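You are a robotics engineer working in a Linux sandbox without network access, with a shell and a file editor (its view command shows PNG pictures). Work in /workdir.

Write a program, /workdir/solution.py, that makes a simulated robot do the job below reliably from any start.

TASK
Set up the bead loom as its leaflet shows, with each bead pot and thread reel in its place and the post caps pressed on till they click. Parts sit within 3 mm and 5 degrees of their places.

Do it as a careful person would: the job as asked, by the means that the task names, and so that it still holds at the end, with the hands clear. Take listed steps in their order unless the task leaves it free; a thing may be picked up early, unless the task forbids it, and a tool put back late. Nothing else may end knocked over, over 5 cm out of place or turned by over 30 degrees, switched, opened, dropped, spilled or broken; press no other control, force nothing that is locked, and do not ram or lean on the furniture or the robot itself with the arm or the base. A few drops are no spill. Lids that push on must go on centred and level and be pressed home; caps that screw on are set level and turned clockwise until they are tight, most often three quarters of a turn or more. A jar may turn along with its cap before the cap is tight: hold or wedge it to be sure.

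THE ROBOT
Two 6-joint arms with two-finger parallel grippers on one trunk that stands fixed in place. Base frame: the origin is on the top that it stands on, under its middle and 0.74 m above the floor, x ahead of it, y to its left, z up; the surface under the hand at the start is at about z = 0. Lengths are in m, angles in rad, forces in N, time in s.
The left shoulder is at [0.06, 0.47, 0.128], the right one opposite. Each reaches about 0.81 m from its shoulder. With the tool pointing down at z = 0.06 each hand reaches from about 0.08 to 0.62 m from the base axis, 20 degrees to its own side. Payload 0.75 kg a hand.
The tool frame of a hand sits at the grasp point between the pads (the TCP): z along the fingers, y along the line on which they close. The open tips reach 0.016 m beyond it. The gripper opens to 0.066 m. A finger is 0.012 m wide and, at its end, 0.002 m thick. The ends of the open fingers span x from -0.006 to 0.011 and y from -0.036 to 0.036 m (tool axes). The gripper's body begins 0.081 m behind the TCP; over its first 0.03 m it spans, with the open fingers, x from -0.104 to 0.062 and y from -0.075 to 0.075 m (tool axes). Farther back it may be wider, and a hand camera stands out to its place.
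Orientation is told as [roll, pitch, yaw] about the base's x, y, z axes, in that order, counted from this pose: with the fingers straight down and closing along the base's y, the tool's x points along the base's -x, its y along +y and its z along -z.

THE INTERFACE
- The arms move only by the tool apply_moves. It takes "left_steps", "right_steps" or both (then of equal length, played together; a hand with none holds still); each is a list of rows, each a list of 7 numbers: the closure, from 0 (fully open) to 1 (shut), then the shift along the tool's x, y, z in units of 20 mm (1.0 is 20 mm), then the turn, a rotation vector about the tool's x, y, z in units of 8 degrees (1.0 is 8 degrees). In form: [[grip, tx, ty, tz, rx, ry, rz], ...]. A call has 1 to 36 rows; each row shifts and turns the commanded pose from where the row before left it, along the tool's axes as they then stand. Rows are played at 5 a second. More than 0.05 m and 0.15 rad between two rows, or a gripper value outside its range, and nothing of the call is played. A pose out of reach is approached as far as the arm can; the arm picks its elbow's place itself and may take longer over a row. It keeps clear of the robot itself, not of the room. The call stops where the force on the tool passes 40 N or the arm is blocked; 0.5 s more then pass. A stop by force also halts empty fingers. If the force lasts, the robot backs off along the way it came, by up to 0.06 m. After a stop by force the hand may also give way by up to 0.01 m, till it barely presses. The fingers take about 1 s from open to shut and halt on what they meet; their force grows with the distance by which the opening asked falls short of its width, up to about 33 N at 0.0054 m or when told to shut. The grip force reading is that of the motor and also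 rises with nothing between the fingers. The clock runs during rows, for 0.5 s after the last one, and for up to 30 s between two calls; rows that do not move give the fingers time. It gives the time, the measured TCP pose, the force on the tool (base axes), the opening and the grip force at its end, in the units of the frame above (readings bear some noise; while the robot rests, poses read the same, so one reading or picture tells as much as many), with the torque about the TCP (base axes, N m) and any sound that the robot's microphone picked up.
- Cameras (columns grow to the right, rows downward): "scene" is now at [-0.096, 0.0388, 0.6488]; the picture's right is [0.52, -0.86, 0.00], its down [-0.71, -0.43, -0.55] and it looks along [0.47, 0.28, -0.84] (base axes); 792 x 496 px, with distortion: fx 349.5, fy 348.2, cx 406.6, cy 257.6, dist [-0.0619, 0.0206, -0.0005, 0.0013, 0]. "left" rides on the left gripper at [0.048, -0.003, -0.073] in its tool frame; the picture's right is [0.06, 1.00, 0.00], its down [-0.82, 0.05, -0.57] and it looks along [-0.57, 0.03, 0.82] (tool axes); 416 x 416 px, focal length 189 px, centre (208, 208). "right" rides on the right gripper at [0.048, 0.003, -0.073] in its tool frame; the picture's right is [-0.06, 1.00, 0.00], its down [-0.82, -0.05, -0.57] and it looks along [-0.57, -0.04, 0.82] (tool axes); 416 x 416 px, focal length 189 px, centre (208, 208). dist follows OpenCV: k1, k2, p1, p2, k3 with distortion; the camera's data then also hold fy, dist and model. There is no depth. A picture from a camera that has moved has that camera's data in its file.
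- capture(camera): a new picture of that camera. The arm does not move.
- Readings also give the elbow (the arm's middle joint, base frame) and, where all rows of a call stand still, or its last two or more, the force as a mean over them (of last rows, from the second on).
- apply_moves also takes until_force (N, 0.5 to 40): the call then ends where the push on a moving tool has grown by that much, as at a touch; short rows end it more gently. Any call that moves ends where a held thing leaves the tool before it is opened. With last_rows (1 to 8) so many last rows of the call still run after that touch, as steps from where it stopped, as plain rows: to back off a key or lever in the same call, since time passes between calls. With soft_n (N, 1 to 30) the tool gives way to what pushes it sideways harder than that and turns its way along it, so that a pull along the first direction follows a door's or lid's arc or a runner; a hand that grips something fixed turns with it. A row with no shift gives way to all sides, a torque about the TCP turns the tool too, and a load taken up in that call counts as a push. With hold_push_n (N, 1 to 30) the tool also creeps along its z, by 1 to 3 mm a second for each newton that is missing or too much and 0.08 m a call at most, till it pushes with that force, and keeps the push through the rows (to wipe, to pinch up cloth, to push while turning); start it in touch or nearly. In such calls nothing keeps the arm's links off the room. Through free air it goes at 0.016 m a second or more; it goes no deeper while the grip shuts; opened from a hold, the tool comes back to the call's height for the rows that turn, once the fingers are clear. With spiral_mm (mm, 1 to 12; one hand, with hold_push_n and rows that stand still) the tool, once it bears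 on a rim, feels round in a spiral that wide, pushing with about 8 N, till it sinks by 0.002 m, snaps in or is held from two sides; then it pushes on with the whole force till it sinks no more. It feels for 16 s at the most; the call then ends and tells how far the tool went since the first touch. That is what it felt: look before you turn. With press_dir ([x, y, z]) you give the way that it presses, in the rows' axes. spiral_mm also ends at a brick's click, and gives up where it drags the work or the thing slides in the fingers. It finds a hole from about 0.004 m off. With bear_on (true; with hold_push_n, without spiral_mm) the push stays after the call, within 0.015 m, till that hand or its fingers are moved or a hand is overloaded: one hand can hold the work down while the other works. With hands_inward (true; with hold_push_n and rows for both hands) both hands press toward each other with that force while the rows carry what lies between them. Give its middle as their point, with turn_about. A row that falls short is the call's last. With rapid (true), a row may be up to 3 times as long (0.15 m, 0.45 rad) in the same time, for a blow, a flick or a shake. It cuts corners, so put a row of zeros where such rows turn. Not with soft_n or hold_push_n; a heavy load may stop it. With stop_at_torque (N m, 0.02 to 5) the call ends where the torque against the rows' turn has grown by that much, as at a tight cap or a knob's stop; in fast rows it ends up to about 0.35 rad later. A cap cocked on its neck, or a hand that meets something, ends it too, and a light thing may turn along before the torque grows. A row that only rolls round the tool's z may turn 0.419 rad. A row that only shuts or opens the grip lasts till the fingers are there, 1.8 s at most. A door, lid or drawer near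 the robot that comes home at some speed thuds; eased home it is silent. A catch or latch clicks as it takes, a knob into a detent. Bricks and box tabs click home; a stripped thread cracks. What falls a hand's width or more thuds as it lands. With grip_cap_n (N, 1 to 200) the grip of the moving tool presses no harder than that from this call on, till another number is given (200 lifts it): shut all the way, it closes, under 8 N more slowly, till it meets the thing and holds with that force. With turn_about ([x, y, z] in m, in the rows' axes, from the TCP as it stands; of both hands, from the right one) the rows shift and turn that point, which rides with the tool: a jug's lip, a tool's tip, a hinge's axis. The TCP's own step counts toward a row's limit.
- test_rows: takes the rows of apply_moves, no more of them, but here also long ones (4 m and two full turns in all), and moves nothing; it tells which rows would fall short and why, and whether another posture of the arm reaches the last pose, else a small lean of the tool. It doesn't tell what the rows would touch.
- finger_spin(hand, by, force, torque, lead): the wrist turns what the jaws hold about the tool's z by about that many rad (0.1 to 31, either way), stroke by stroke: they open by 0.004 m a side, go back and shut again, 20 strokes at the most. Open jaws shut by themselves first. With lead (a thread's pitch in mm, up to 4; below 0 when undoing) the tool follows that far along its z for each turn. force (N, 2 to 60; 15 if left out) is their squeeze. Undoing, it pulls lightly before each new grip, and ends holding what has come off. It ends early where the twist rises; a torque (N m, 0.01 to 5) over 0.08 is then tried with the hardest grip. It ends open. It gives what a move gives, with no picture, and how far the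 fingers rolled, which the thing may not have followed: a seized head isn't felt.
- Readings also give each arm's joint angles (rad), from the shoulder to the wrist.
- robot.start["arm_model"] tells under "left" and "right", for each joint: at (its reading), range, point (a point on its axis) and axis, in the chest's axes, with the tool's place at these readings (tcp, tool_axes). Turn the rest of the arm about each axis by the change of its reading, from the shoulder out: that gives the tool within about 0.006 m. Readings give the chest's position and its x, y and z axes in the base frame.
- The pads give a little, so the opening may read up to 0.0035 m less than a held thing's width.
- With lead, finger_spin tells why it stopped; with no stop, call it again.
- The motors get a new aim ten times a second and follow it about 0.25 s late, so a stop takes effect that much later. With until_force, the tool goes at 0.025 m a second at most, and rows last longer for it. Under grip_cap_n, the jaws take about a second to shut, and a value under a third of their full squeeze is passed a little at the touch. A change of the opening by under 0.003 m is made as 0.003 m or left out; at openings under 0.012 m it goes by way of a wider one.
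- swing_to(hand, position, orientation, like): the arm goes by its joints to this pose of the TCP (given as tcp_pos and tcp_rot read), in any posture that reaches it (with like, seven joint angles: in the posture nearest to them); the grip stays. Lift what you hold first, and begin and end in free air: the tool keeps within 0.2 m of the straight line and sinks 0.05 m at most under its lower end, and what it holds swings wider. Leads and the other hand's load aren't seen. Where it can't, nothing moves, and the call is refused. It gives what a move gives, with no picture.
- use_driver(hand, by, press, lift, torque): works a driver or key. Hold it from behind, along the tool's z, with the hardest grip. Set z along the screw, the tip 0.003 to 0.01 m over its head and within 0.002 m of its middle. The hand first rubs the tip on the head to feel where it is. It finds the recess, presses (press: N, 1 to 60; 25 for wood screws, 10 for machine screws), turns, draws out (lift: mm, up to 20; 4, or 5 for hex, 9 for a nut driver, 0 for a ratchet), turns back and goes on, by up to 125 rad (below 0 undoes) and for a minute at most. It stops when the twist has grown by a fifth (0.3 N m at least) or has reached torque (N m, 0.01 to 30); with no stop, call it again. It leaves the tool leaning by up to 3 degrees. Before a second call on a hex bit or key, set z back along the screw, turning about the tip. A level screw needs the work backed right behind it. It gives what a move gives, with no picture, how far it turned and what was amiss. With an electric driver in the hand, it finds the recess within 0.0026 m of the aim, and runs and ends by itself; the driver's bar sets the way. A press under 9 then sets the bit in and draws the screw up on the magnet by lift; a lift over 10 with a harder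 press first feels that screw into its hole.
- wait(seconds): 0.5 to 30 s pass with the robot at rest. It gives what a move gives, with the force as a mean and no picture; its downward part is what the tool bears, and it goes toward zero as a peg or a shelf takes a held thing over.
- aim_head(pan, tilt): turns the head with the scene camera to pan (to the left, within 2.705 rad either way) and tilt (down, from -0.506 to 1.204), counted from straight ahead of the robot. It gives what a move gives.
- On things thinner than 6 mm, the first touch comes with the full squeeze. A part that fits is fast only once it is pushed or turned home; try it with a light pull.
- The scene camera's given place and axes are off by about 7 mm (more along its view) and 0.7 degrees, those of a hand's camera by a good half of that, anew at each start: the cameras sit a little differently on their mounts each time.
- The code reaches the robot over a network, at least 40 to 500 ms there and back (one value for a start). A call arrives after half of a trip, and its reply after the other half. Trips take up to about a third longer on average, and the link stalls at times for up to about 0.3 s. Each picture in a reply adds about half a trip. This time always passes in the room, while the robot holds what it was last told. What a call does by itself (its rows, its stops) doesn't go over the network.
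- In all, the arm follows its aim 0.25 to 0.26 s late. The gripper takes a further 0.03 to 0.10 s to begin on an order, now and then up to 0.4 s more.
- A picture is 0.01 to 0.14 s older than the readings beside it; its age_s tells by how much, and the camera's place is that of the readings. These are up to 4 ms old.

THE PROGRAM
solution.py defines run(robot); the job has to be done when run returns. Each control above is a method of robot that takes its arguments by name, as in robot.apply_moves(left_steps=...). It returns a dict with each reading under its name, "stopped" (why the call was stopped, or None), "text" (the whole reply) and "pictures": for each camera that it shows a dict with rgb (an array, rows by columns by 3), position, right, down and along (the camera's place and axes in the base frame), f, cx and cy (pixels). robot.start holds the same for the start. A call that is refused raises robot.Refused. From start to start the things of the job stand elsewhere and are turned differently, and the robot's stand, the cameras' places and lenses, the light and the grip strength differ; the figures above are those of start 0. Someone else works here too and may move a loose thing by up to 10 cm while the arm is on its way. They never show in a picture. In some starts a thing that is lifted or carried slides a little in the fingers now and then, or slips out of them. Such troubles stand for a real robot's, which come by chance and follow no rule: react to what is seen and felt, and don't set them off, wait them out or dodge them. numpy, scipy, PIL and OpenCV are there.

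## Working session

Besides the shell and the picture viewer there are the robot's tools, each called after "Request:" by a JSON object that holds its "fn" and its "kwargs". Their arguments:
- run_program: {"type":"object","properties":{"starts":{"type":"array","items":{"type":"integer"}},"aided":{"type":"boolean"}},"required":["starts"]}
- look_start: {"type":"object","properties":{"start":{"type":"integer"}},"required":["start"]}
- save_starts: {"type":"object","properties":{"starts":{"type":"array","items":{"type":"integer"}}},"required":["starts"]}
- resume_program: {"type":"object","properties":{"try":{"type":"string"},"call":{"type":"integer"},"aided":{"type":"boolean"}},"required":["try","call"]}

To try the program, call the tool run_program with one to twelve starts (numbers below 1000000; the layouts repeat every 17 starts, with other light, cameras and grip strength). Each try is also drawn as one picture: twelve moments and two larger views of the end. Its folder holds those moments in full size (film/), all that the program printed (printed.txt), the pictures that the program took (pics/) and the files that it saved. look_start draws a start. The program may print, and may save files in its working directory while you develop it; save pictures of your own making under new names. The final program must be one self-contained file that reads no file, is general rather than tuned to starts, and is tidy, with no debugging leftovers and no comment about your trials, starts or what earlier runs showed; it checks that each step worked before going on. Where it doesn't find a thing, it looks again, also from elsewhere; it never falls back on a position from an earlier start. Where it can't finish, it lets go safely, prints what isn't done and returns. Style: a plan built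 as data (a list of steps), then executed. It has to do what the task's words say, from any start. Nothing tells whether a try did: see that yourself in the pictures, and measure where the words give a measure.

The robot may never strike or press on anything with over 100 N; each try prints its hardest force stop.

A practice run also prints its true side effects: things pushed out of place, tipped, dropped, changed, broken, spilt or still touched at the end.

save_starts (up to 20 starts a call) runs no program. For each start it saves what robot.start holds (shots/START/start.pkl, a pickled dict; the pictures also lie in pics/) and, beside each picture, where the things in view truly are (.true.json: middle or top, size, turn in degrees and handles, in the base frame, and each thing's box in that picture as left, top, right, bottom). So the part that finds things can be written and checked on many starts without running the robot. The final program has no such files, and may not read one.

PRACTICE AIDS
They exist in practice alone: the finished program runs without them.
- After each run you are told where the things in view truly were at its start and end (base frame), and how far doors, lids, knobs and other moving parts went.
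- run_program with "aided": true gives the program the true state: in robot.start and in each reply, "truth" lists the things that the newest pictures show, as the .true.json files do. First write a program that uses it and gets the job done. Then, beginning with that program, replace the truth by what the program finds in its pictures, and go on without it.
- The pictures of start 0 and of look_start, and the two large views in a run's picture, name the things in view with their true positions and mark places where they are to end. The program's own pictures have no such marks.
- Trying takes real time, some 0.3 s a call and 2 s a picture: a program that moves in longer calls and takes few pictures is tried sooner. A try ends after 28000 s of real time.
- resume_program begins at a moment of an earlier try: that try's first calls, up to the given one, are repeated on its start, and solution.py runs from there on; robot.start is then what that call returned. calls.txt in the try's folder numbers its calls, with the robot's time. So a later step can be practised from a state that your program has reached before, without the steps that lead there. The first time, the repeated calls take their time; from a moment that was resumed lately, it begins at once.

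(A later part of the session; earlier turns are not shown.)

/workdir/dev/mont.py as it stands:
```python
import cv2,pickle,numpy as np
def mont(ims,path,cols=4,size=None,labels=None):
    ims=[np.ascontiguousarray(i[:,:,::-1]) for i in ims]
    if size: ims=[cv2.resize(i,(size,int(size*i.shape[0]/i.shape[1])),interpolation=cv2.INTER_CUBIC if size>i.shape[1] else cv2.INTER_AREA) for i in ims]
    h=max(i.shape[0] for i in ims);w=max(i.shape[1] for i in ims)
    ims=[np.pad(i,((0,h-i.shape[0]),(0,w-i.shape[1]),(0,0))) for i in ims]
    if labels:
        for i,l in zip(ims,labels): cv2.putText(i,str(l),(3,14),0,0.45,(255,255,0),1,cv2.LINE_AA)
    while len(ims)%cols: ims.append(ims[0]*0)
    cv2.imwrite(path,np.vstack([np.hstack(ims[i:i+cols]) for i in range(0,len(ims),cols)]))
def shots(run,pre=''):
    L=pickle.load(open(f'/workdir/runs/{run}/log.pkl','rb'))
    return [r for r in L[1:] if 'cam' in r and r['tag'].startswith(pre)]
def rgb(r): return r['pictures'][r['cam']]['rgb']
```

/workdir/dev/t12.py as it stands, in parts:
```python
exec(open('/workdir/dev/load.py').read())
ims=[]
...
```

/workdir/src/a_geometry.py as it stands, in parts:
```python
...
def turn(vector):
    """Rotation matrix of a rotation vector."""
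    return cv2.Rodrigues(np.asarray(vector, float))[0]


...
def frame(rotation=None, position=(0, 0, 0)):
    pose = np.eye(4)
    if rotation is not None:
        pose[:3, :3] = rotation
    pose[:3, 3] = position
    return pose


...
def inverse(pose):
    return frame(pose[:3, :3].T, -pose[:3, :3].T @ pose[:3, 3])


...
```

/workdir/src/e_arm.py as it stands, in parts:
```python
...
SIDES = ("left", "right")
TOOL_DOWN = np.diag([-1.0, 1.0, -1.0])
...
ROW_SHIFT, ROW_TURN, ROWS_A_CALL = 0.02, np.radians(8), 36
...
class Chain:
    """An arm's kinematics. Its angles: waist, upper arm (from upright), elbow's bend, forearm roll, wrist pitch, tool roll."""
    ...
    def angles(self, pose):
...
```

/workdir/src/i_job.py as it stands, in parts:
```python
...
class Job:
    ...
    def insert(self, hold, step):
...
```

Request:
{"fn": "run_program", "kwargs": {"starts": [9,12,15], "aided": true}}

```text
start 9: the program crashed; ended at 1 s after 2 calls; force stops 0; side effects: none; picture: runs/010_start9/film.png
truly, at the start (base frame, m): loom base middle [0.286, 0.142, 0.024], turned -92.0 degrees; slotted post middle [0.073, 0.16, 0.032], turned -41.0 degrees; slotted post middle [0.136, 0.061, 0.032], turned -28.0 degrees; slotted post middle [0.324, 0.417, 0.032], turned -147.0 degrees; slotted post middle [0.186, 0.434, 0.032], turned 89.0 degrees; warp roller middle [0.394, 0.229, 0.012], turned 5.0 degrees; warp comb middle [0.431, 0.37, 0.03], turned -152.0 degrees; warp roller middle [0.392, 0.025, 0.012], turned 3.0 degrees; warp comb middle [0.382, 0.508, 0.03], turned -148.0 degrees; red bead pot middle [0.34, -0.1, 0.014], turned -58.0 degrees; white bead pot middle [0.371, -0.176, 0.014], turned 100.0 degrees; blue bead pot middle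 [0.459, -0.1, 0.014], turned -5.0 degrees; black thread reel middle [0.451, 0.016, 0.019], turned -62.0 degrees; yellow thread reel middle [0.456, 0.152, 0.019], turned -20.0 degrees; post cap middle [0.159, 0.179, 0.008], turned 63.0 degrees; post cap middle [0.049, -0.092, 0.008], turned 168.0 degrees
truly, at the end (base frame, m): loom base middle [0.286, 0.142, 0.024], turned -92.0 degrees; slotted post middle [0.073, 0.16, 0.032], turned -41.0 degrees; slotted post middle [0.136, 0.061, 0.032], turned -28.0 degrees; slotted post middle [0.324, 0.417, 0.032], turned -147.0 degrees; slotted post middle [0.186, 0.434, 0.032], turned 89.0 degrees; warp roller middle [0.394, 0.229, 0.012], turned 5.0 degrees; warp comb middle [0.431, 0.37, 0.03], turned -152.0 degrees; warp roller middle [0.392, 0.025, 0.012], turned 3.0 degrees; warp comb middle [0.382, 0.508, 0.03], turned -148.0 degrees; red bead pot middle [0.34, -0.1, 0.014], turned -58.0 degrees; white bead pot middle [0.371, -0.176, 0.014], turned 100.0 degrees; blue bead pot middle [0.459, -0.1, 0.014], turned -5.0 degrees; black thread reel middle [0.451, 0.016, 0.019], turned -62.0 degrees; yellow thread reel middle [0.456, 0.152, 0.019], turned -20.0 degrees; post cap middle [0.159, 0.179, 0.008], turned 63.0 degrees; post cap middle [0.049, -0.092, 0.008], turned 168.0 degrees
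Traceback (most recent call last):
  File "solution.py", line 1578, in run
    job.prepare()
    ~~~~~~~~~~~^^
  File "solution.py", line 1427, in prepare
    self.park(arm)
    ~~~~~~~~~^^^^^
  File "solution.py", line 1401, in park
    self.travel(arm, frame(TOOL_DOWN, (0.27, arm.chain.shoulder[1], 0.27)))
    ~~~~~~~~~~~^^^^^^^^^^^^^^^^^^^^^^^^^^^^^^^^^^^^^^^^^^^^^^^^^^^^^^^^^^^^
  File "solution.py", line 1397, in travel
    arm.follow(*((pose, 0.045) for pose in clear_path(arm, goal, self.bench.obstacles(), self.held)))
    ~~~~~~~~~~^^^^^^^^^^^^^^^^^^^^^^^^^^^^^^^^^^^^^^^^^^^^^^^^^^^^^^^^^^^^^^^^^^^^^^^^^^^^^^^^^^^^^^^
  File "solution.py", line 883, in follow
    self._play(aims[1:] + aims[-1:] * rest, **options)
    ~~~~~~~~~~^^^^^^^^^^^^^^^^^^^^^^^^^^^^^^^^^^^^^^^^
  File "solution.py", line 870, in _play
    trouble = self._take(self.robot.apply_moves(**{self.side + "_steps": rows}, **options))
                         ~~~~~~~~~~~~~~~~~~~~~~^^^^^^^^^^^^^^^^^^^^^^^^^^^^^^^^^^^^^^^^^^^
  File "solution.py", line 1600, in call
    r=getattr(s._r,name)(**k); s.clock=r.get('clock',s.clock)
Refused: -0.0015151515151514694 is not a number from 0 to 1

start 12: the program crashed; ended at 133 s after 62 calls; force stops 0; side effects: loom pot red is still touched; picture: runs/010_start12/film.png
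truly, at the start (base frame, m): loom base middle [0.27, 0.13, 0.024], turned -90.0 degrees; slotted post middle [0.308, 0.424, 0.032], turned 71.0 degrees; slotted post middle [0.147, 0.344, 0.032], turned 86.0 degrees; slotted post middle [0.351, 0.364, 0.032], turned -133.0 degrees; slotted post middle [0.366, 0.53, 0.032], turned -6.0 degrees; warp roller middle [0.44, 0.171, 0.012], turned 3.0 degrees; warp comb middle [0.213, 0.484, 0.03], turned 30.0 degrees; warp roller middle [0.411, -0.001, 0.012], turned -4.0 degrees; warp comb middle [0.42, 0.418, 0.03], turned 95.0 degrees; red bead pot middle [0.49, -0.207, 0.014], turned -108.0 degrees; white bead pot middle [0.098, -0.02, 0.014], turned 93.0 degrees; blue bead pot middle [0.26, -0.129, 0.014], turned -69.0 degrees; black thread reel middle [0.412, 0.293, 0.019], turned 112.0 degrees; yellow thread reel middle [0.414, 0.361, 0.019], turned 89.0 degrees; post cap middle [0.138, -0.094, 0.008], turned -70.0 degrees; post cap middle [0.148, 0.116, 0.008], turned -3.0 degrees
truly, at the end (base frame, m): loom base middle [0.276, 0.135, 0.024], turned -92.0 degrees; slotted post middle [0.308, 0.424, 0.032], turned 71.0 degrees; slotted post middle [0.147, 0.344, 0.032], turned 86.0 degrees; slotted post middle [0.351, 0.364, 0.032], turned -133.0 degrees; slotted post middle [0.366, 0.53, 0.032], turned -6.0 degrees; warp roller middle [0.44, 0.171, 0.012], turned 3.0 degrees; warp comb middle [0.213, 0.484, 0.03], turned 30.0 degrees; warp roller middle [0.411, -0.001, 0.012], turned -4.0 degrees; warp comb middle [0.42, 0.418, 0.03], turned 95.0 degrees; red bead pot middle [0.246, 0.188, 0.047], turned -36.0 degrees; white bead pot middle [0.098, -0.02, 0.014], turned 93.0 degrees; blue bead pot middle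 [0.26, -0.129, 0.014], turned -69.0 degrees; black thread reel middle [0.412, 0.293, 0.019], turned 112.0 degrees; post cap middle [0.138, -0.094, 0.008], turned -70.0 degrees; post cap middle [0.148, 0.116, 0.008], turned -3.0 degrees; post cap middle [0.18, -0.178, 0.008], turned -58.0 degrees
Traceback (most recent call last):
  File "solution.py", line 1580, in run
    job.carry_out(step)
    ~~~~~~~~~~~~~^^^^^^
  File "solution.py", line 1569, in carry_out
    return self.insert(move.put, step)
           ~~~~~~~~~~~^^^^^^^^^^^^^^^^
  File "solution.py", line 1532, in insert
    raise Setback("the loom is not where it was")
<run_path>.Setback: the loom is not where it was

start 15: the program crashed; ended at 130 s after 64 calls; force stops 0; side effects: loom pot red is still touched; picture: runs/010_start15/film.png
truly, at the start (base frame, m): loom base middle [0.27, 0.13, 0.024], turned -90.0 degrees; slotted post middle [0.47, 0.376, 0.032], turned -115.0 degrees; slotted post middle [0.07, 0.318, 0.032], turned 47.0 degrees; slotted post middle [0.134, 0.185, 0.032], turned 67.0 degrees; slotted post middle [0.127, 0.302, 0.032], turned 50.0 degrees; warp roller middle [0.448, 0.176, 0.012], turned -7.0 degrees; warp comb middle [0.368, 0.459, 0.03], turned 117.0 degrees; warp roller middle [0.367, -0.02, 0.012], turned 2.0 degrees; warp comb middle [0.248, 0.527, 0.03], turned -35.0 degrees; red bead pot middle [0.361, -0.157, 0.014], turned -81.0 degrees; white bead pot middle [0.471, -0.199, 0.014], turned -155.0 degrees; blue bead pot middle [0.43, -0.117, 0.014], turned 162.0 degrees; black thread reel middle [0.132, 0.008, 0.019], turned 56.0 degrees; yellow thread reel middle [0.425, 0.296, 0.019], turned 95.0 degrees; post cap middle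 [0.462, -0.033, 0.008], turned -97.0 degrees; post cap middle [0.239, -0.213, 0.008], turned -36.0 degrees
truly, at the end (base frame, m): loom base middle [0.265, 0.136, 0.024], turned -89.0 degrees; slotted post middle [0.47, 0.376, 0.032], turned -115.0 degrees; slotted post middle [0.07, 0.318, 0.032], turned 47.0 degrees; slotted post middle [0.134, 0.185, 0.032], turned 67.0 degrees; slotted post middle [0.127, 0.302, 0.032], turned 50.0 degrees; warp roller middle [0.448, 0.176, 0.012], turned -7.0 degrees; warp comb middle [0.368, 0.459, 0.03], turned 117.0 degrees; warp roller middle [0.367, -0.02, 0.012], turned 2.0 degrees; warp comb middle [0.248, 0.527, 0.03], turned -35.0 degrees; red bead pot middle [0.245, 0.194, 0.047], turned -25.0 degrees; white bead pot middle [0.471, -0.199, 0.014], turned -155.0 degrees; blue bead pot middle [0.43, -0.117, 0.014], turned 162.0 degrees; black thread reel middle [0.132, 0.008, 0.019], turned 56.0 degrees; yellow thread reel middle [0.425, 0.296, 0.019], turned 95.0 degrees; post cap middle [0.462, -0.033, 0.008], turned -97.0 degrees; post cap middle [0.239, -0.213, 0.008], turned -36.0 degrees
Traceback (most recent call last):
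  File "solution.py", line 1580, in run
    job.carry_out(step)
    ~~~~~~~~~~~~~^^^^^^
  File "solution.py", line 1569, in carry_out
    return self.insert(move.put, step)
           ~~~~~~~~~~~^^^^^^^^^^^^^^^^
  File "solution.py", line 1532, in insert
    raise Setback("the loom is not where it was")
<run_path>.Setback: the loom is not where it was
```

```bash
cd /workdir; cat runs/010_start12/log.txt; echo; cat runs/010_start15/log.txt; ls runs/010_start15 runs/010_start15/v
```

```text
   7 c6 001_survey missing [] leaflets 2 merits pot:0.66 reel:0.66 comb:0.61 pot:0.59 cpu 5
   7 c6     loom err [5.2 2.1 0.0] 0.2; cap err [6.2 2.4 0.0] -0.0; cap err [5.4 1.9 0.0] 0.5; cap err [49.2 -82.3 0.0] 12.2
  16 c8 002_loom seen True loom err [3.3 1.9 0.0] 0.3
  21 c10 003_loom seen True loom err [1.7 1.6 0.0] 0.5
  27 c12 004_loom seen True loom err [1.9 1.7 0.0] 0.5
  33 c15 005_loom seen True loom err [-0.3 0.4 0.0] 0.1
  36 c17 006_loom seen True loom err [-1.3 -0.3 0.0] 0.0
  42 c19 007_loom seen True loom err [-1.5 -0.4 0.0] -0.0
  47 c21 008_survey missing [] leaflets 2 merits pot:0.66 reel:0.66 comb:0.64 pot:0.60 cpu 9
  47 c21     loom err [-1.5 -0.4 0.0] 0.0; cap err [-0.9 0.2 0.0] 0.5; cap err [-1.2 -0.1 0.0] 0.7; post err [-1.1 -0.6 0.0] -2.4
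  47 c21 == red pot at -56, -26 mm RELAY to [265.0 -75.0 14.0] right from [490.8 -207.4 14.0] axis y lean 0 roll 0.00 cost 0.0 0.1 cpu 11
  56 c23 009_spot merit 0.82 support 0.87 moved [-3.3 -3.2 0.0 | 0.0 0.0 -0.0] red pot err [-2.5 -3.7 0.0] 0.0
  60 c26 010_spot merit 0.85 support 0.94 moved [-0.8 -0.0 0.0 | 0.0 0.0 0.0] red pot err [-3.3 -3.7 0.0] 0.0
  62 c27   creep [-0.6 -0.7 -3.0 | -0.3 0.8 0.2] bias [0.0 0.0 0.0 | 0.0 0.0 0.0]
  64 c28   creep [-0.1 0.2 -0.7 | 0.1 0.2 0.2] bias [0.4 0.6 1.6 | 0.3 -0.5 -0.1]
  66 c29 gripped width 34.3 shift [-0.8 0.5 -1.4 | -0.1 -0.2 -0.4] off [-0.9 0.7 -2.1 | -0.1 -0.1 -0.2]
  71 c32 held firm 0.83 [-0.1 0.1 -0.1 | 0.0 -0.0 -0.0] slid 0.82 [-0.1 0.1 -0.1 | 0.1 0.0 -0.0] seen 430
  76 c34   creep [-0.9 -0.2 -2.5 | -0.3 0.3 0.2] bias [0.0 0.0 0.0 | 0.0 -0.0 -0.0]
  78 c35   creep [-0.3 0.9 3.0 | 0.0 0.1 0.2] bias [0.8 0.2 1.6 | 0.2 -0.3 -0.1]
  82 c37 let go, off [-0.1 -1.5 -21.6 | -2.5 1.2 -0.1]
  82 c37 == red pot at -56, -26 mm final left from [265.0 -75.0 14.0] axis y lean -12 roll 0.00 cost 0.6 1.3 cpu 11
  90 c40 011_spot merit 0.68 support 0.81 moved [-0.4 1.1 0.0 | 0.0 0.0 -0.0] red pot err [-3.4 -0.9 0.0] 0.0
  94 c43 012_spot merit 0.56 support 0.68 moved [0.1 0.1 0.0 | 0.0 0.0 -0.0] red pot err [-3.3 -0.9 0.0] 0.0
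  96 c44   creep [0.1 2.1 -4.6 | 0.8 0.3 0.1] bias [0.0 0.0 0.0 | 0.0 0.0 0.0]
  98 c45   creep [0.3 0.4 -4.3 | 0.1 -0.1 -0.0] bias [-0.1 -1.7 1.6 | -0.5 -0.3 -0.1]
 100 c46 gripped width 34.3 shift [-0.3 0.7 -1.8 | 0.3 0.1 -0.1] off [0.0 1.1 -6.1 | 0.4 0.0 -0.1]
 106 c49 held firm 0.75 [-0.3 0.1 -0.6 | 0.0 -0.1 -0.0] slid 0.82 [-0.4 0.0 -0.8 | 0.0 -1.2 -0.0] seen 444
 106 c49 013_loom seen True red pot err [-1.0 -0.3 0.9] 0.0; loom err [-0.6 -0.5 0.0] -0.1
 110 c51   creep [-0.1 0.0 0.5 | 0.1 0.2 -0.2] bias [-0.0 -0.0 0.0 | -0.0 -0.0 -0.0]
 112 c52   creep [1.2 1.0 -0.5 | -0.1 0.0 0.4] bias [0.1 -0.0 -0.4 | -0.1 -0.2 0.2]
 112 c53 held firm 0.73 [0.1 -0.0 -0.2 | 0.0 -0.0 -0.0] slid 0.79 [0.2 -0.0 -0.5 | 0.0 -0.9 -0.0] seen 418
 112 c53 014_loom seen True red pot err [-0.8 -0.8 0.4] 0.0; loom err [-0.9 -0.6 0.0] -0.0
 112 c53 over [1.6 1.5 14.7 | -0.2 0.0 0.5]
 114 c54   creep [0.4 1.2 -1.0 | 0.1 0.2 0.1] bias [-0.9 -0.8 0.1 | -0.0 -0.2 -0.2]
 115 c55   creep [0.0 -0.9 0.7 | -0.0 -0.1 -0.3] bias [-1.2 -1.8 0.9 | -0.1 -0.4 -0.2]
 115 c55 at entry [0.0 -0.9 8.7 | -0.0 -0.1 -0.3]
 117 c56 entered [0.5 -1.1 5.1 | -0.3 -0.4 -0.0] [-1.5, 4.5, 20.4]
 125 c57 spiral [10.1 6.3 5.4 | -0.9 -0.2 -0.2] [-7.3, 0.0, 7.2] clock: 125.9
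left_tcp_pos: [0.254, 0.1953, 0.043]
left_tcp_rot: [-0.021, -0.21, -0.915]
left_contact_force: [-7.3, 0.0, 7.2]
left_mean force: [-1.67, 0.49, 10.73]
left_torque: [-0.17, -0.14, -0.01]
left_width: 0.0343
left_grip_force: 33.2
left_joint angles: [0.948, 0.009, 0.0, 2.244, 0.021, 0.681, 0.014]
left_elbow: [0.0961, 0.42, 0.428]
right_tcp_pos: [0.2748, -0.4653, 0.2641]
right_tcp_rot: [0.028, -0.014, -0.03]
right_contact_force: [0.3, -0.4, 0.3]
right_mean force: [1.28, 0.11, 0.09]
right_torque: [-0.05, -0.02, 0.0]
right_width: 0.066
right_grip_force: 0.1
right_joint angles: [-0.003, -0.478, 0.0, 1.908, 0.028, 1.696, 0.028]
right_elbow: [-0.025, -0.4699, 0.4221]
left joints allow a turn about the tool's z of: [2.967, -2.967]
the left tool went since the first touch: [0.0098, 0.0076, 0.0003]
chest position: [-0.0001, -0.0001, 0.1279]
chest axes: [[1.0, 0.0, 0.0001], [0.0, 1.0, 0.0001], [-0.0001, -0.0001, 1.0]]
head pan, tilt: [0.251, 1.098]
 130 c60   creep [2.9 3.9 -2.0 | 1.2 0.1 0.4] bias [-0.0 -0.0 0.0 | -0.0 -0.0 0.0]
 132 c61   creep [2.5 1.4 -0.7 | 1.0 0.1 0.3] bias [-2.3 -2.4 1.6 | -0.5 -0.1 -0.3]
 132 c62 held firm 0.75 [0.2 0.1 -0.3 | 0.0 -0.0 -0.0] slid 0.75 [0.9 0.0 -1.2 | 0.0 0.6 -0.0] seen 419
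 132 c62 015_loom seen False red pot err [-1.3 -0.4 1.7] 0.0; loom err [-6.9 -5.6 0.0] 2.0

   6 c6 001_survey missing [] leaflets 2 merits comb:0.69 pot:0.68 comb:0.66 reel:0.65 cpu 5
   6 c6     loom err [10.0 5.5 0.0] 0.7; white pot err [15.9 7.3 0.0] 0.0; cap err [13.6 4.7 0.0] 0.6; cap err [-100.6 65.8 0.0] 5.2
  12 c8 002_loom seen True loom err [6.2 2.6 0.0] 0.8
  16 c10 003_loom seen True loom err [1.9 2.9 0.0] 1.0
  22 c12 004_loom seen True loom err [1.7 3.0 0.0] 1.0
  28 c15 005_loom seen True loom err [-2.7 0.3 0.0] 0.4
  30 c17 006_loom seen False loom err [-2.7 0.3 0.0] 0.4
  35 c19 007_loom seen True loom err [-2.3 0.4 0.0] 0.4
  42 c21 008_loom seen True loom err [-0.1 1.5 0.0] 0.6
  46 c23 009_survey missing [] leaflets 2 merits comb:0.70 comb:0.70 post:0.69 reel:0.61 cpu 9
  46 c23     loom err [-0.1 1.5 0.0] 0.6; white pot err [4.8 3.4 0.0] 0.0; cap err [3.8 0.3 0.0] 0.5; cap err [-53.6 120.6 0.0] -72.4
  46 c23 == red pot at -56, -26 mm RELAY to [265.0 -75.0 14.0] right from [365.8 -154.7 14.0] axis y lean 0 roll 0.00 cost 0.0 0.1 cpu 11
  55 c25 010_spot merit 0.87 support 0.92 moved [-1.1 1.3 0.0 | 0.0 0.0 -0.0] red pot err [3.7 3.6 0.0] 0.0
  58 c28 011_spot merit 0.79 support 0.86 moved [0.9 -1.2 0.0 | 0.0 0.0 0.0] red pot err [4.7 2.4 0.0] 0.0
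  60 c29   creep [-0.8 -0.1 -0.3 | -0.3 0.3 0.2] bias [0.0 0.0 0.0 | 0.0 0.0 0.0]
  62 c30   creep [0.0 0.3 -0.1 | 0.1 0.1 0.0] bias [0.6 0.1 0.2 | 0.3 -0.2 -0.2]
  63 c31 gripped width 34.8 shift [0.1 -0.8 -1.0 | -0.1 -0.1 0.0] off [0.1 -0.5 -1.0 | 0.0 0.0 0.0]
  66 c34 held firm 0.68 [0.5 -0.0 0.3 | -0.0 -0.0 0.0] slid 0.86 [-0.3 -0.0 2.4 | -0.1 0.1 0.0] seen 435
  70 c36   creep [-1.6 0.4 -0.7 | -0.1 0.0 0.4] bias [0.0 -0.0 0.0 | 0.0 -0.0 -0.0]
  72 c37   creep [0.2 1.4 1.0 | 0.1 -0.1 0.2] bias [1.3 -0.3 0.5 | 0.1 -0.0 -0.3]
  75 c39 let go, off [0.3 -2.6 -23.3 | -2.7 1.3 -0.1]
  75 c39 == red pot at -56, -26 mm final left from [265.0 -75.0 14.0] axis y lean -12 roll 0.00 cost 0.6 1.3 cpu 12
  83 c42 012_spot merit 0.86 support 0.98 moved [-3.7 -1.5 0.0 | 0.0 0.0 -0.0] red pot err [-0.7 -0.5 0.0] 0.0
  86 c45 013_spot merit 0.71 support 0.80 moved [-0.5 0.4 0.0 | 0.0 0.0 -0.0] red pot err [-1.2 -0.0 0.0] 0.0
  88 c46   creep [1.0 3.4 -5.2 | 1.0 -0.0 0.1] bias [0.0 0.0 0.0 | 0.0 0.0 0.0]
  90 c47   creep [-0.1 1.9 -4.0 | 0.4 0.3 0.2] bias [-0.8 -2.4 1.6 | -0.5 0.0 -0.1]
  92 c48 gripped width 34.8 shift [-0.3 -0.0 -1.4 | 0.1 0.0 -0.2] off [-0.4 1.9 -5.3 | 0.6 0.4 -0.1]
  98 c51 held firm 0.54 [0.1 0.0 -0.2 | 0.0 -0.1 -0.0] slid 0.81 [0.7 -0.2 -1.8 | -0.2 -1.9 0.0] seen 418
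  98 c51 014_loom seen True red pot err [-3.2 1.5 1.4] 0.0; loom err [-0.8 1.8 0.0] 0.7
 101 c53   creep [-0.9 0.6 0.1 | 0.1 0.2 -0.3] bias [-0.0 -0.0 0.0 | -0.0 -0.0 -0.0]
 103 c54   creep [-0.6 0.6 0.0 | 0.2 0.3 0.2] bias [0.7 -0.5 -0.1 | -0.1 -0.1 0.2]
 103 c55 held firm 0.77 [0.0 -0.1 0.0 | -0.0 -0.0 0.0] slid 0.77 [-0.2 -0.1 0.3 | -0.1 -0.4 0.0] seen 404
 103 c55 015_loom seen True red pot err [-3.0 1.9 1.0] 0.0; loom err [-1.4 1.9 0.0] 0.7
 103 c55 over [0.6 0.3 15.1 | 0.3 0.4 0.3]
 104 c56   creep [0.5 -0.3 -0.4 | 0.1 0.1 0.2] bias [1.2 -1.0 -0.1 | -0.2 -0.4 0.1]
 105 c57   creep [0.2 -0.2 0.6 | 0.0 -0.0 -0.1] bias [0.8 -0.7 0.2 | -0.3 -0.4 -0.1]
 105 c57 at entry [0.2 -0.2 8.6 | 0.0 -0.0 -0.1]
 106 c58 entered [0.3 -0.7 4.6 | -0.1 -0.1 -0.1] [-4.1, 4.9, 21.8]
 123 c59 spiral [-6.0 4.6 5.1 | -1.6 -0.6 -4.3] [-0.9, -13.5, 9.5] clock: 123.7
left_tcp_pos: [0.2364, 0.1861, 0.0445]
left_tcp_rot: [-0.015, -0.229, -0.993]
left_contact_force: [-0.9, -13.5, 9.5]
left_mean force: [-0.28, 0.43, 10.74]
left_torque: [0.08, 0.11, 0.07]
left_width: 0.0344
left_grip_force: 21.4
left_joint angles: [1.007, -0.01, 0.0, 2.265, 0.021, 0.658, -0.005]
left_elbow: [0.0901, 0.4221, 0.429]
right_tcp_pos: [0.2581, -0.4569, 0.2662]
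right_tcp_rot: [0.099, 0.04, -0.044]
right_contact_force: [0.8, -0.2, 1.2]
right_mean force: [1.8, -0.04, 0.19]
right_torque: [0.01, 0.0, 0.02]
right_width: 0.0659
right_grip_force: 0.1
right_joint angles: [-0.035, -0.499, 0.0, 1.92, 0.103, 1.759, 0.028]
right_elbow: [-0.0309, -0.4669, 0.4202]
left joints allow a turn about the tool's z of: [2.967, -2.967]
the left tool went since the first touch: [-0.006, 0.0053, 0.0005]
chest position: [0.0001, -0.0002, 0.128]
chest axes: [[1.0, 0.0, 0.0001], [0.0, 1.0, 0.0001], [-0.0001, -0.0001, 1.0]]
head pan, tilt: [0.25, 1.098]
 127 c62   creep [3.3 11.0 -2.8 | 1.5 0.5 0.2] bias [0.0 -0.0 -0.0 | -0.0 -0.0 -0.0]
 129 c63   creep [1.1 8.2 -1.0 | 1.0 0.2 0.1] bias [-2.4 -2.4 1.6 | -0.5 -0.4 -0.2]
 129 c64 held firm 0.79 [0.1 0.0 0.1 | 0.0 -0.0 -0.0] slid 0.79 [0.2 0.0 0.1 | 0.0 0.1 -0.0] seen 402
 129 c64 016_loom seen False red pot err [-2.4 2.1 0.7] 0.0; loom err [3.6 -4.1 0.0] -0.3
runs/010_start15:
calls.pkl
calls.txt
film
film.png
log.txt
pics
printed.txt
solution.py
v

runs/010_start15/v:
001_survey.jpg
001_survey.pkl
002_loom.jpg
002_loom.pkl
003_loom.jpg
003_loom.pkl
004_loom.jpg
004_loom.pkl
005_loom.jpg
005_loom.pkl
006_loom.jpg
006_loom.pkl
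007_loom.jpg
007_loom.pkl
008_loom.jpg
008_loom.pkl
009_survey.jpg
009_survey.pkl
010_spot.jpg
010_spot.pkl
011_spot.jpg
011_spot.pkl
012_spot.jpg
012_spot.pkl
013_spot.jpg
013_spot.pkl
014_loom.jpg
014_loom.pkl
015_loom.jpg
015_loom.pkl
016_loom.jpg
016_loom.pkl
```

```bash
cd /workdir; cat > dev/vm.py <<'E'
import sys,glob,cv2,numpy as np
sys.path.insert(0,'/workdir/dev')
from mont import mont
# usage: vm.py cols size run:n,n run:n ...
ims=[];lab=[]
for a in sys.argv[3:]:
    run,ns=a.split(':')
    for n in ns.split(','):
        f=glob.glob('/workdir/runs/%s/v/%03d_*.jpg'%(run,int(n)))[0]; ims.append(cv2.imread(f)[:,:,::-1]); lab.append(run+' '+n)
mont(ims,'/workdir/tmp/a.png',int(sys.argv[1]),int(sys.argv[2]) or None,lab)
E
python3 dev/vm.py 3 0 010_start12:11,13,14 010_start15:6,14,15
```

```text
(no output)
```

View /workdir/tmp/a.png

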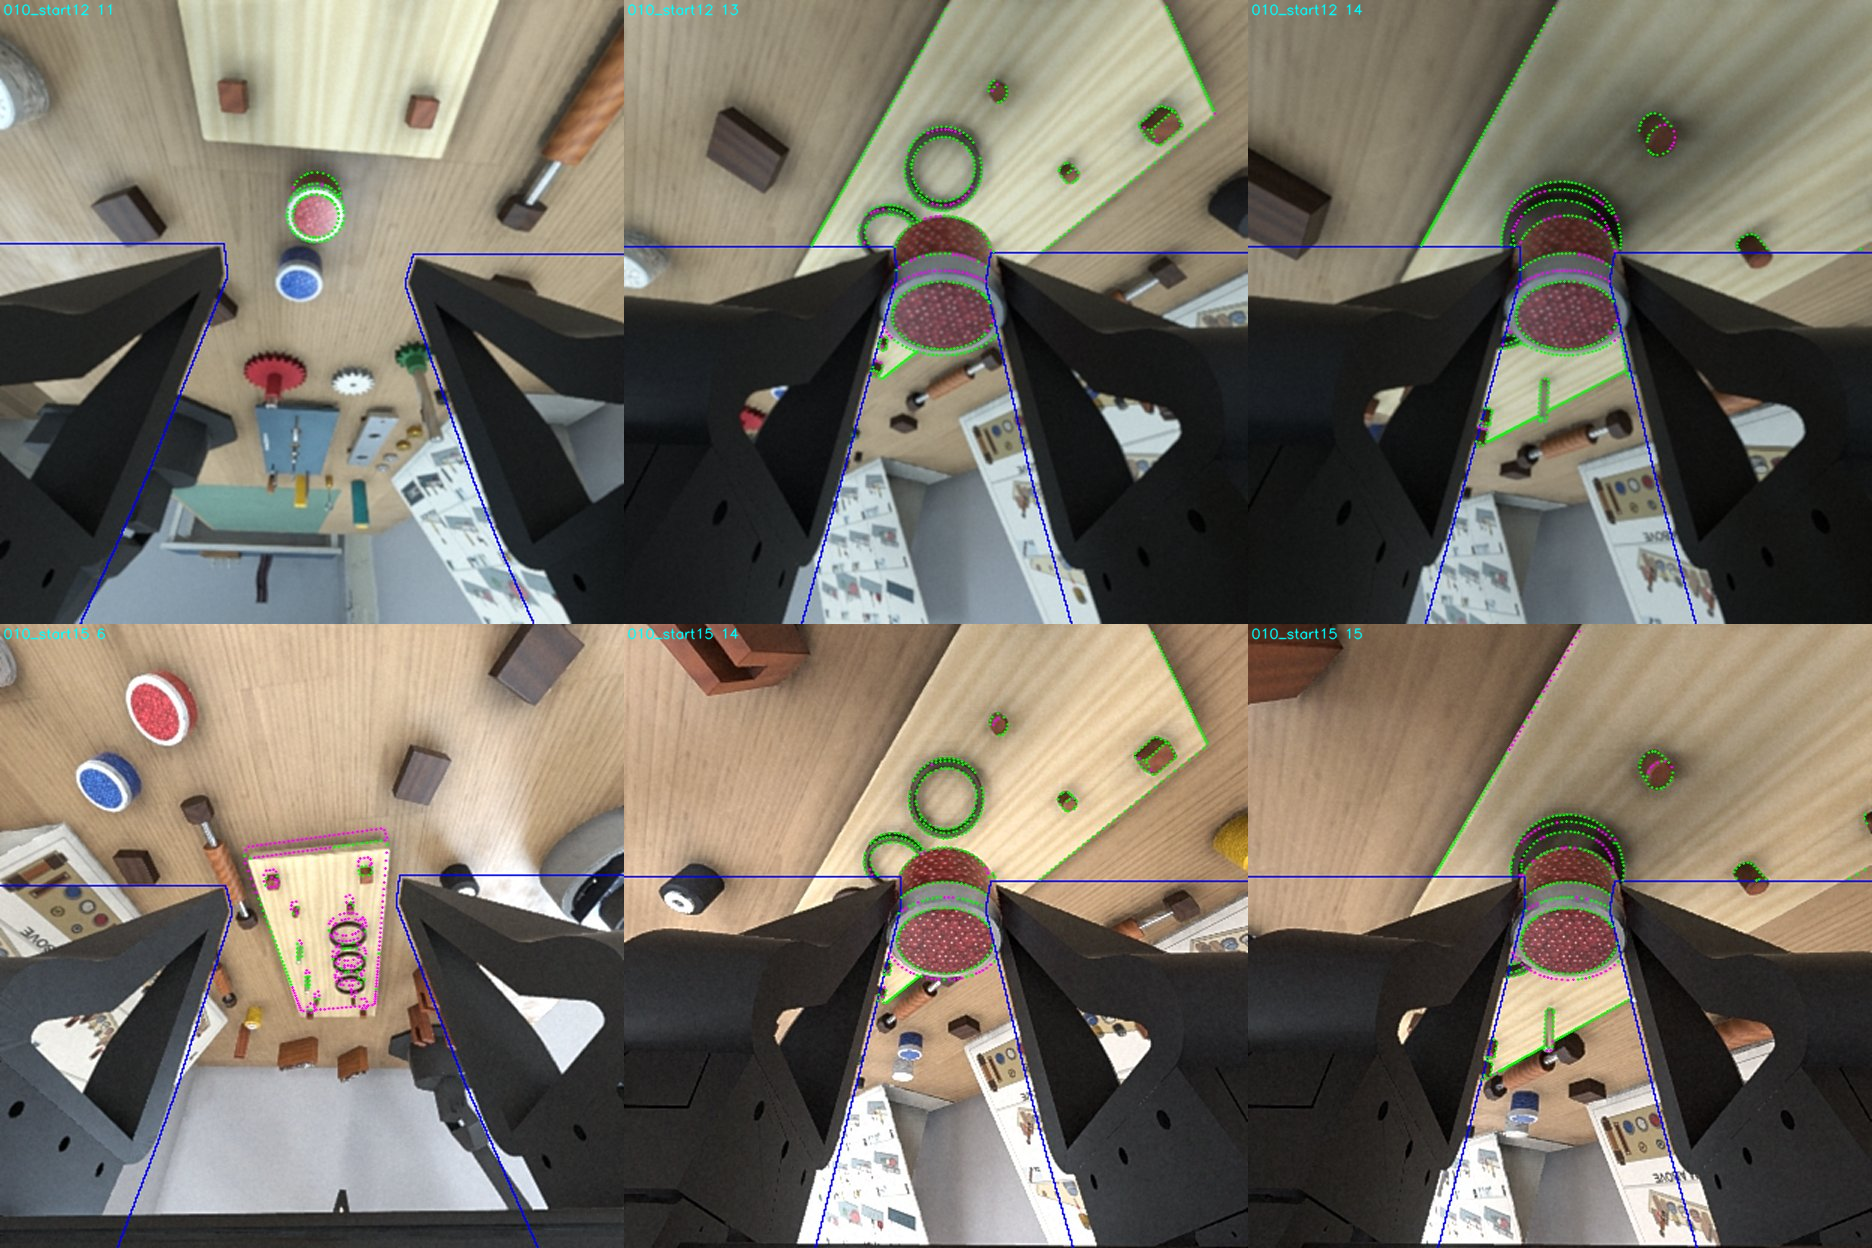

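```bash
cd /workdir; cat > dev/t13.py <<'E'
exec(open('/workdir/dev/load.py').read())
def calls(run):
    f=open(f'/workdir/runs/{run}/calls.pkl','rb'); out=[]
    try:
        while True: out.append(pickle.load(f))
    except EOFError: return out
def tcp(r,h): return frame(Rotation.from_euler('xyz',r[h+'_tcp_rot']).as_matrix()@TOOL_DOWN,r[h+'_tcp_pos'])
def moves(run):
    C=calls(run); st=C[0]; ch={h:Chain(st,h) for h in SIDES}; out=[]
    for name,k,r,aims in C[1:]:
        if name!='apply_moves': continue
        h='left' if 'left_steps' in k else 'right'; a=aims[SIDES.index(h)]; P=[a]
        for row in k[h+'_steps'][::-1]:
            P.append(P[-1]@inverse(frame(turn(np.array(row[4:])*ROW_TURN),np.array(row[1:4])*ROW_SHIFT)))
        Q=np.array([ch[h].angles(p) for p in P[::-1]])
        out.append(dict(h=h,Q=Q,q=ch[h].angles(tcp(r,h)),k=k,r=r,ch=ch[h],special=len(k)>1 or bool(r['stopped'])))
    return out
if __name__=='__main__':
  for m in moves(sys.argv[1]):
    print(m['h'][0],'%2d'%(len(m['Q'])-1),'q',m['q'][[1,2,4]].round(2),'last',np.int32(1000*(m['Q'][-1]-m['Q'][-2])),'tot',np.int32(1000*(m['Q'][-1]-m['Q'][0])),'err',np.int32(np.round(1000*(m['q']-m['Q'][-1]))),'w%.0f'%(m['r'][m['h']+'_width']*1000))
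E
python3 dev/t13.py 010_start12; python3 dev/t13.py 010_start15 | tail -28
```

```text
l  3 q [-0.27  1.69  1.73] last [  1 -75  55   0  17   1] tot [   5 -227  165   -1   53    5] err [-6 19 -2  2 -3 -3] w66
r  5 q [-0.26  1.69  1.73] last [  0 -82  32   0  48   0] tot [  -2 -413  161    1  242   -4] err [ 3 24 -5 -2  0  2] w66
l 20 q [0.15 1.54 1.47] last [-44  22 -10   0 -12  30] tot [-911  433 -168    0 -264  588] err [ 6  3 13 -1  4 -3] w66
l 15 q [0.93 0.57 1.92] last [-10  51 -63 -12  30 -80] tot [ -155   769  -958  -185   450 -1201] err [ 3 10  7  7 -1  8] w66
l 21 q [-0.6   2.14  1.37] last [ 26 -72  75   1 -26  53] tot [  563 -1531  1577    22  -560  1114] err [ 8 17 -8 -5 12 12] w66
l  8 q [-0.28  1.71  1.73] last [ 63  41 -56  17  47 -62] tot [ 509  331 -448  142  380 -502] err [-17  -3  16  -2  -5  -8] w66
r 15 q [0.67 0.98 1.51] last [ 39  36 -29   0  -6 -13] tot [1129  956 -736    0 -220 -370] err [-4  1 20  3 -3  5] w66
r  7 q [0.22 1.51 1.17] last [-21 -70  79  26 -49 -22] tot [-152 -491  555  182 -344 -159] err [  9  36  -1 -10   4  13] w66
r 20 q [0.87 0.66 1.6 ] last [  4  34 -43   6  21 107] tot [  85  687 -866  140  432 2140] err [-1  3 18 -8 -5 -5] w66
r 20 q [-0.27  1.69  1.7 ] last [-53 -57  52 -14   5 -78] tot [-1062 -1157  1050  -298   104 -1577] err [ 8 23 -3  4 -4 13] w66
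r 12 q [0.74 0.89 1.51] last [ 45  85 -68   0 -16  -6] tot [ 548 1029 -827    0 -202  -80] err [-5  1 22  1  3 -1] w66
r  3 q [0.76 1.03 1.34] last [  0   6  48   0 -55   0] tot [  -2    8  163    0 -172   -2] err [-2  6 -3  2  9 -2] w66
r  4 q [0.78 1.07 1.27] last [  0   6  10   0 -16   0] tot [  0  22  46   0 -69   0] err [-1  8 -5  2  9 -3] w66
r  6 q [0.8  1.1  1.22] last [ 0  3  4  0 -8  0] tot [  0  19  30   0 -50   0] err [-1 11 -8  2 12 -5] w66
r  5 q [0.82 1.13 1.16] last [  0   3   5   0 -11   0] tot [  0  16  31   0 -56   3] err [-1  9 -7  3 10 -8] w66
r  2 q [0.82 1.14 1.16] last [0 0 0 0 0 0] tot [0 0 0 0 0 0] err [ 2  7  0 -1  2  3] w34
r  7 q [0.77 0.89 1.51] last [  0  -3 -53   0  58   0] tot [   0  -90 -265    0  365   -2] err [  1  50  11   1 -10   1] w34
r  8 q [0.56 1.19 1.4 ] last [ 68 -25  41   0 -15 -10] tot [ 546 -205  328    0 -122  -81] err [ -7  48 -10   2   3  -2] w34
r  7 q [0.61 1.39 1.12] last [  0  18  20   0 -39   0] tot [   0   92  194    0 -286    0] err [-2  8 -6  3  5 -3] w34
r  5 q [0.63 1.42 1.07] last [ 0  4  3  0 -8  0] tot [  0  23  20   0 -44   0] err [ 0  6 -1  4  2 -4] w34
r  5 q [0.65 1.43 1.03] last [ 0  4  3  0 -9  0] tot [  0  20  19  -2 -45   3] err [ 1  2 -8  6 13 -7] w34
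r  2 q [0.66 1.43 1.02] last [0 0 0 0 0 0] tot [0 0 0 0 0 0] err [ 1  8 -4  0  2 -7] w66
r  7 q [0.56 1.23 1.37] last [  0 -16 -54   0  71   0] tot [   1 -129 -211    0  347   -7] err [ 0 43  8 -2 -2  1] w66
r 14 q [-0.27  1.71  1.69] last [-91 -67  39   0  27  14] tot [-1093  -807   470     2   335   168] err [  5  16  10   2 -13  -6] w66
l 18 q [0.82 0.78 1.39] last [-35  36 -33  -2  -9  13] tot [-1157  1095  -925   -82  -362   413] err [ 3 10  8  3 11 -5] w66
l  3 q [0.88 0.83 1.25] last [ -2  22  18   0 -41   0] tot [  -8   59   71   -1 -131    3] err [ 4 12 -8  1 10 -3] w66
l  4 q [0.92 0.85 1.2 ] last [  0  10   2   0 -12   0] tot [ -3  39  13   0 -53   0] err [ 3  9 -3  0  8 -3] w66
l  6 q [0.95 0.86 1.16] last [ 0  5  0  0 -5  0] tot [ -2  31   4   0 -36   0] err [ 1  8 -2  1  9 -2] w66
l  6 q [0.98 0.86 1.11] last [ 0  5  0  0 -6  0] tot [ -4  32  -1   0 -40   1] err [ 2  7  5  1 -2  0] w66
l  2 q [0.99 0.86 1.12] last [0 0 0 0 0 0] tot [0 0 0 0 0 0] err [ 2 11  5  1  1  1] w34
l  7 q [0.97 0.53 1.5 ] last [  0   9 -76   0  67  -5] tot [   1  -43 -335    7  386  -33] err [-1 36  5  1  2  4] w34
l 14 q [0.07 1.85 1.06] last [ 12 -63  94   6 -32 -32] tot [ 175 -894 1328   94 -449 -457] err [ 2 36 -6 -9  5 18] w34
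l  4 q [0.12 1.98 0.85] last [  0  25  27   0 -53   0] tot [   3   86  123    0 -209    0] err [ 1 -3  1 -4  6  9] w34
l  5 q [0.15 2.   0.79] last [  0   6   5   0 -11   0] tot [  0  29  26   0 -55  -1] err [ 2  1 -3 -5  6  8] w34
l  5 q [0.19 2.03 0.73] last [  0   6   5   1 -12  -1] tot [ -1  31  26   5 -61  -8] err [ 6  0  0 -5  2  6] w34
l  2 q [0.2  2.03 0.72] last [-3  4  0  2 -4 -1] tot [-6  9  1  4 -8 -2] err [ 10   2   1 -10   2  12] w34
l  1 q [0.2  2.03 0.71] last [ -3   6   3   4 -12  -5] tot [ -3   6   3   4 -12  -5] err [ 7  2 -2 -7  4 13] w34
l  5 q [0.21 2.04 0.69] last [ 0  3  2  0 -6  0] tot [  1  18  12   0 -30  -2] err [  6 -11  -6  -4  12   9] w34
l  6 q [0.2  2.05 0.68] last [0 0 0 0 0 0] tot [0 0 0 0 0 0] err [ 52 -17   2 -34   3  80] w34
l  5 q [0.16 1.98 0.85] last [ -8 -13 -16   3  33 -11] tot [-44 -76 -75  22 167 -62] err [ 8 38  9 15  2 -6] w34
l  1 q [0.16 1.98 0.85] last [0 0 0 0 0 0] tot [0 0 0 0 0 0] err [ 9 36  9 14  4 -5] w34
l  5 q [0.16 2.   0.81] last [  0   6   5   0 -11   0] tot [  0  29  26   1 -55  -1] err [ 8  9 -5 14 16 -7] w34
l  5 q [0.2  2.02 0.75] last [ -1   5   4   0 -11   0] tot [ -8  27  24  -2 -59  -1] err [ 12  14 -11  15  20  -7] w34
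r  2 q [0.61 1.48 1.08] last [0 0 0 0 0 0] tot [0 0 0 0 0 0] err [ 0  3 -1  0  4 -4] w35
r  7 q [0.51 1.27 1.44] last [  0 -10 -44   0  55   0] tot [   1 -136 -227    0  370   -1] err [-1 44 16  1 -6 -3] w35
r  4 q [0.5  1.24 1.45] last [72  5 -7  0  2 -5] tot [291  20 -30   0  10 -23] err [-2 10 22 -1 -1  7] w35
r  7 q [0.58 1.4  1.19] last [  0  17  20   0 -38   0] tot [   0   85  191   -1 -279    1] err [ 3  5 -7 -1 11 -3] w35
r  5 q [0.6  1.43 1.13] last [ 0  4  4  0 -8  0] tot [  0  22  21   0 -44   0] err [ 4  1  1 -1  0 -3] w35
r  5 q [0.62 1.45 1.09] last [ 0  4  3  0 -8  0] tot [ -3  23  17   0 -43   2] err [ 4  2 -6 -1  4 -4] w35
r  2 q [0.63 1.45 1.09] last [0 0 0 0 0 0] tot [0 0 0 0 0 0] err [ 4  7 -3 -2  2 -2] w66
r  7 q [0.54 1.26 1.42] last [  0 -15 -51   0  67   0] tot [   4 -126 -207   -1  338   -1] err [-3 45 12 -1 -4 -1] w66
r 13 q [-0.29  1.72  1.75] last [-91 -67  39   0  27  13] tot [-1095  -807   470     2   335   161] err [11 20  2  1 -8 -1] w66
l 19 q [0.82 0.78 1.35] last [-35  36 -33  -2  -9  13] tot [-1161  1094  -922   -83  -363   412] err [ 2  6 14  6  3 -5] w66
l  3 q [0.89 0.83 1.22] last [ -5  24  15   0 -40  -1] tot [ -15   64   63    0 -128   -5] err [ 0  5  2  6  4 -1] w66
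l  4 q [0.93 0.85 1.17] last [  0  10   2   0 -12   0] tot [ -3  39  13   0 -53   0] err [ 1  5  2  6  4 -1] w66
l  6 q [0.96 0.86 1.13] last [ 0  5  0  0 -5  0] tot [ -2  30   6   0 -37   0] err [ 1  5  6  8  4 -2] w66
l  6 q [0.99 0.86 1.09] last [ 0  5 -1  0 -5  0] tot [ -4  34  -4  -4 -36   0] err [ 4  3 11  1  2 -1] w66
l  2 q [0.99 0.86 1.09] last [0 0 0 0 0 0] tot [0 0 0 0 0 0] err [ 3  6 10  1  3  2] w35
l  7 q [0.97 0.55 1.46] last [  0   9 -75   1  67  -5] tot [   1  -46 -330   12  382  -32] err [  1  32  32  -3 -11   5] w35
l 14 q [0.07 1.84 1.03] last [ 13 -64  95   6 -31 -32] tot [ 187 -903 1336   94 -447 -457] err [-8 37 -9 -2 10  2] w35
l  5 q [0.13 1.96 0.86] last [  0  24  17   0 -35   0] tot [   1  105  100   -4 -174    0] err [-2 -6  4  0  5  2] w35
l  5 q [0.17 1.98 0.8 ] last [  0   5   5   0 -11   0] tot [  0  28  26   0 -55   0] err [ 0 -2  1 -4  3  7] w35
l  5 q [0.2  2.   0.75] last [  0   6   4   0 -11  -1] tot [  0  33  23   3 -58  -6] err [ 1 -1 -1 -5 10  4] w35
l  2 q [0.21 2.01 0.72] last [ -1   1   5   2 -11  -1] tot [ -3   3  11   5 -22  -3] err [ 1  2 -3 -4 10  0] w35
l  1 q [0.21 2.02 0.71] last [  0   5   7   0 -13   3] tot [  0   5   7   0 -13   3] err [ 1  1 -4 -4 12  3] w35
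l  5 q [0.22 2.02 0.69] last [ 0  3  2  0 -6  0] tot [  0  18  12   0 -30  -2] err [  0  -9 -11  -4  26   4] w35
l  6 q [0.18 2.07 0.66] last [0 0 0 0 0 0] tot [0 0 0 0 0 0] err [  6 -45  36 -38 -11 106] w34
l  5 q [0.16 1.98 0.85] last [  0  -7 -23   5  37 -18] tot [  -5  -47 -112   31  188 -100] err [23 27 25  7  4 20] w34
l  1 q [0.16 1.98 0.85] last [0 0 0 0 0 0] tot [0 0 0 0 0 0] err [24 27 24  3  6 21] w34
l  5 q [0.16 2.   0.81] last [  0   5   5   0 -11   0] tot [  0  28  26   0 -55   0] err [25 -3 11  4 18 19] w34
l  5 q [0.19 2.02 0.75] last [ -2   5   5   1 -12  -2] tot [-11  25  27   5 -62 -13] err [25 -1  9  2 20 20] w34
```

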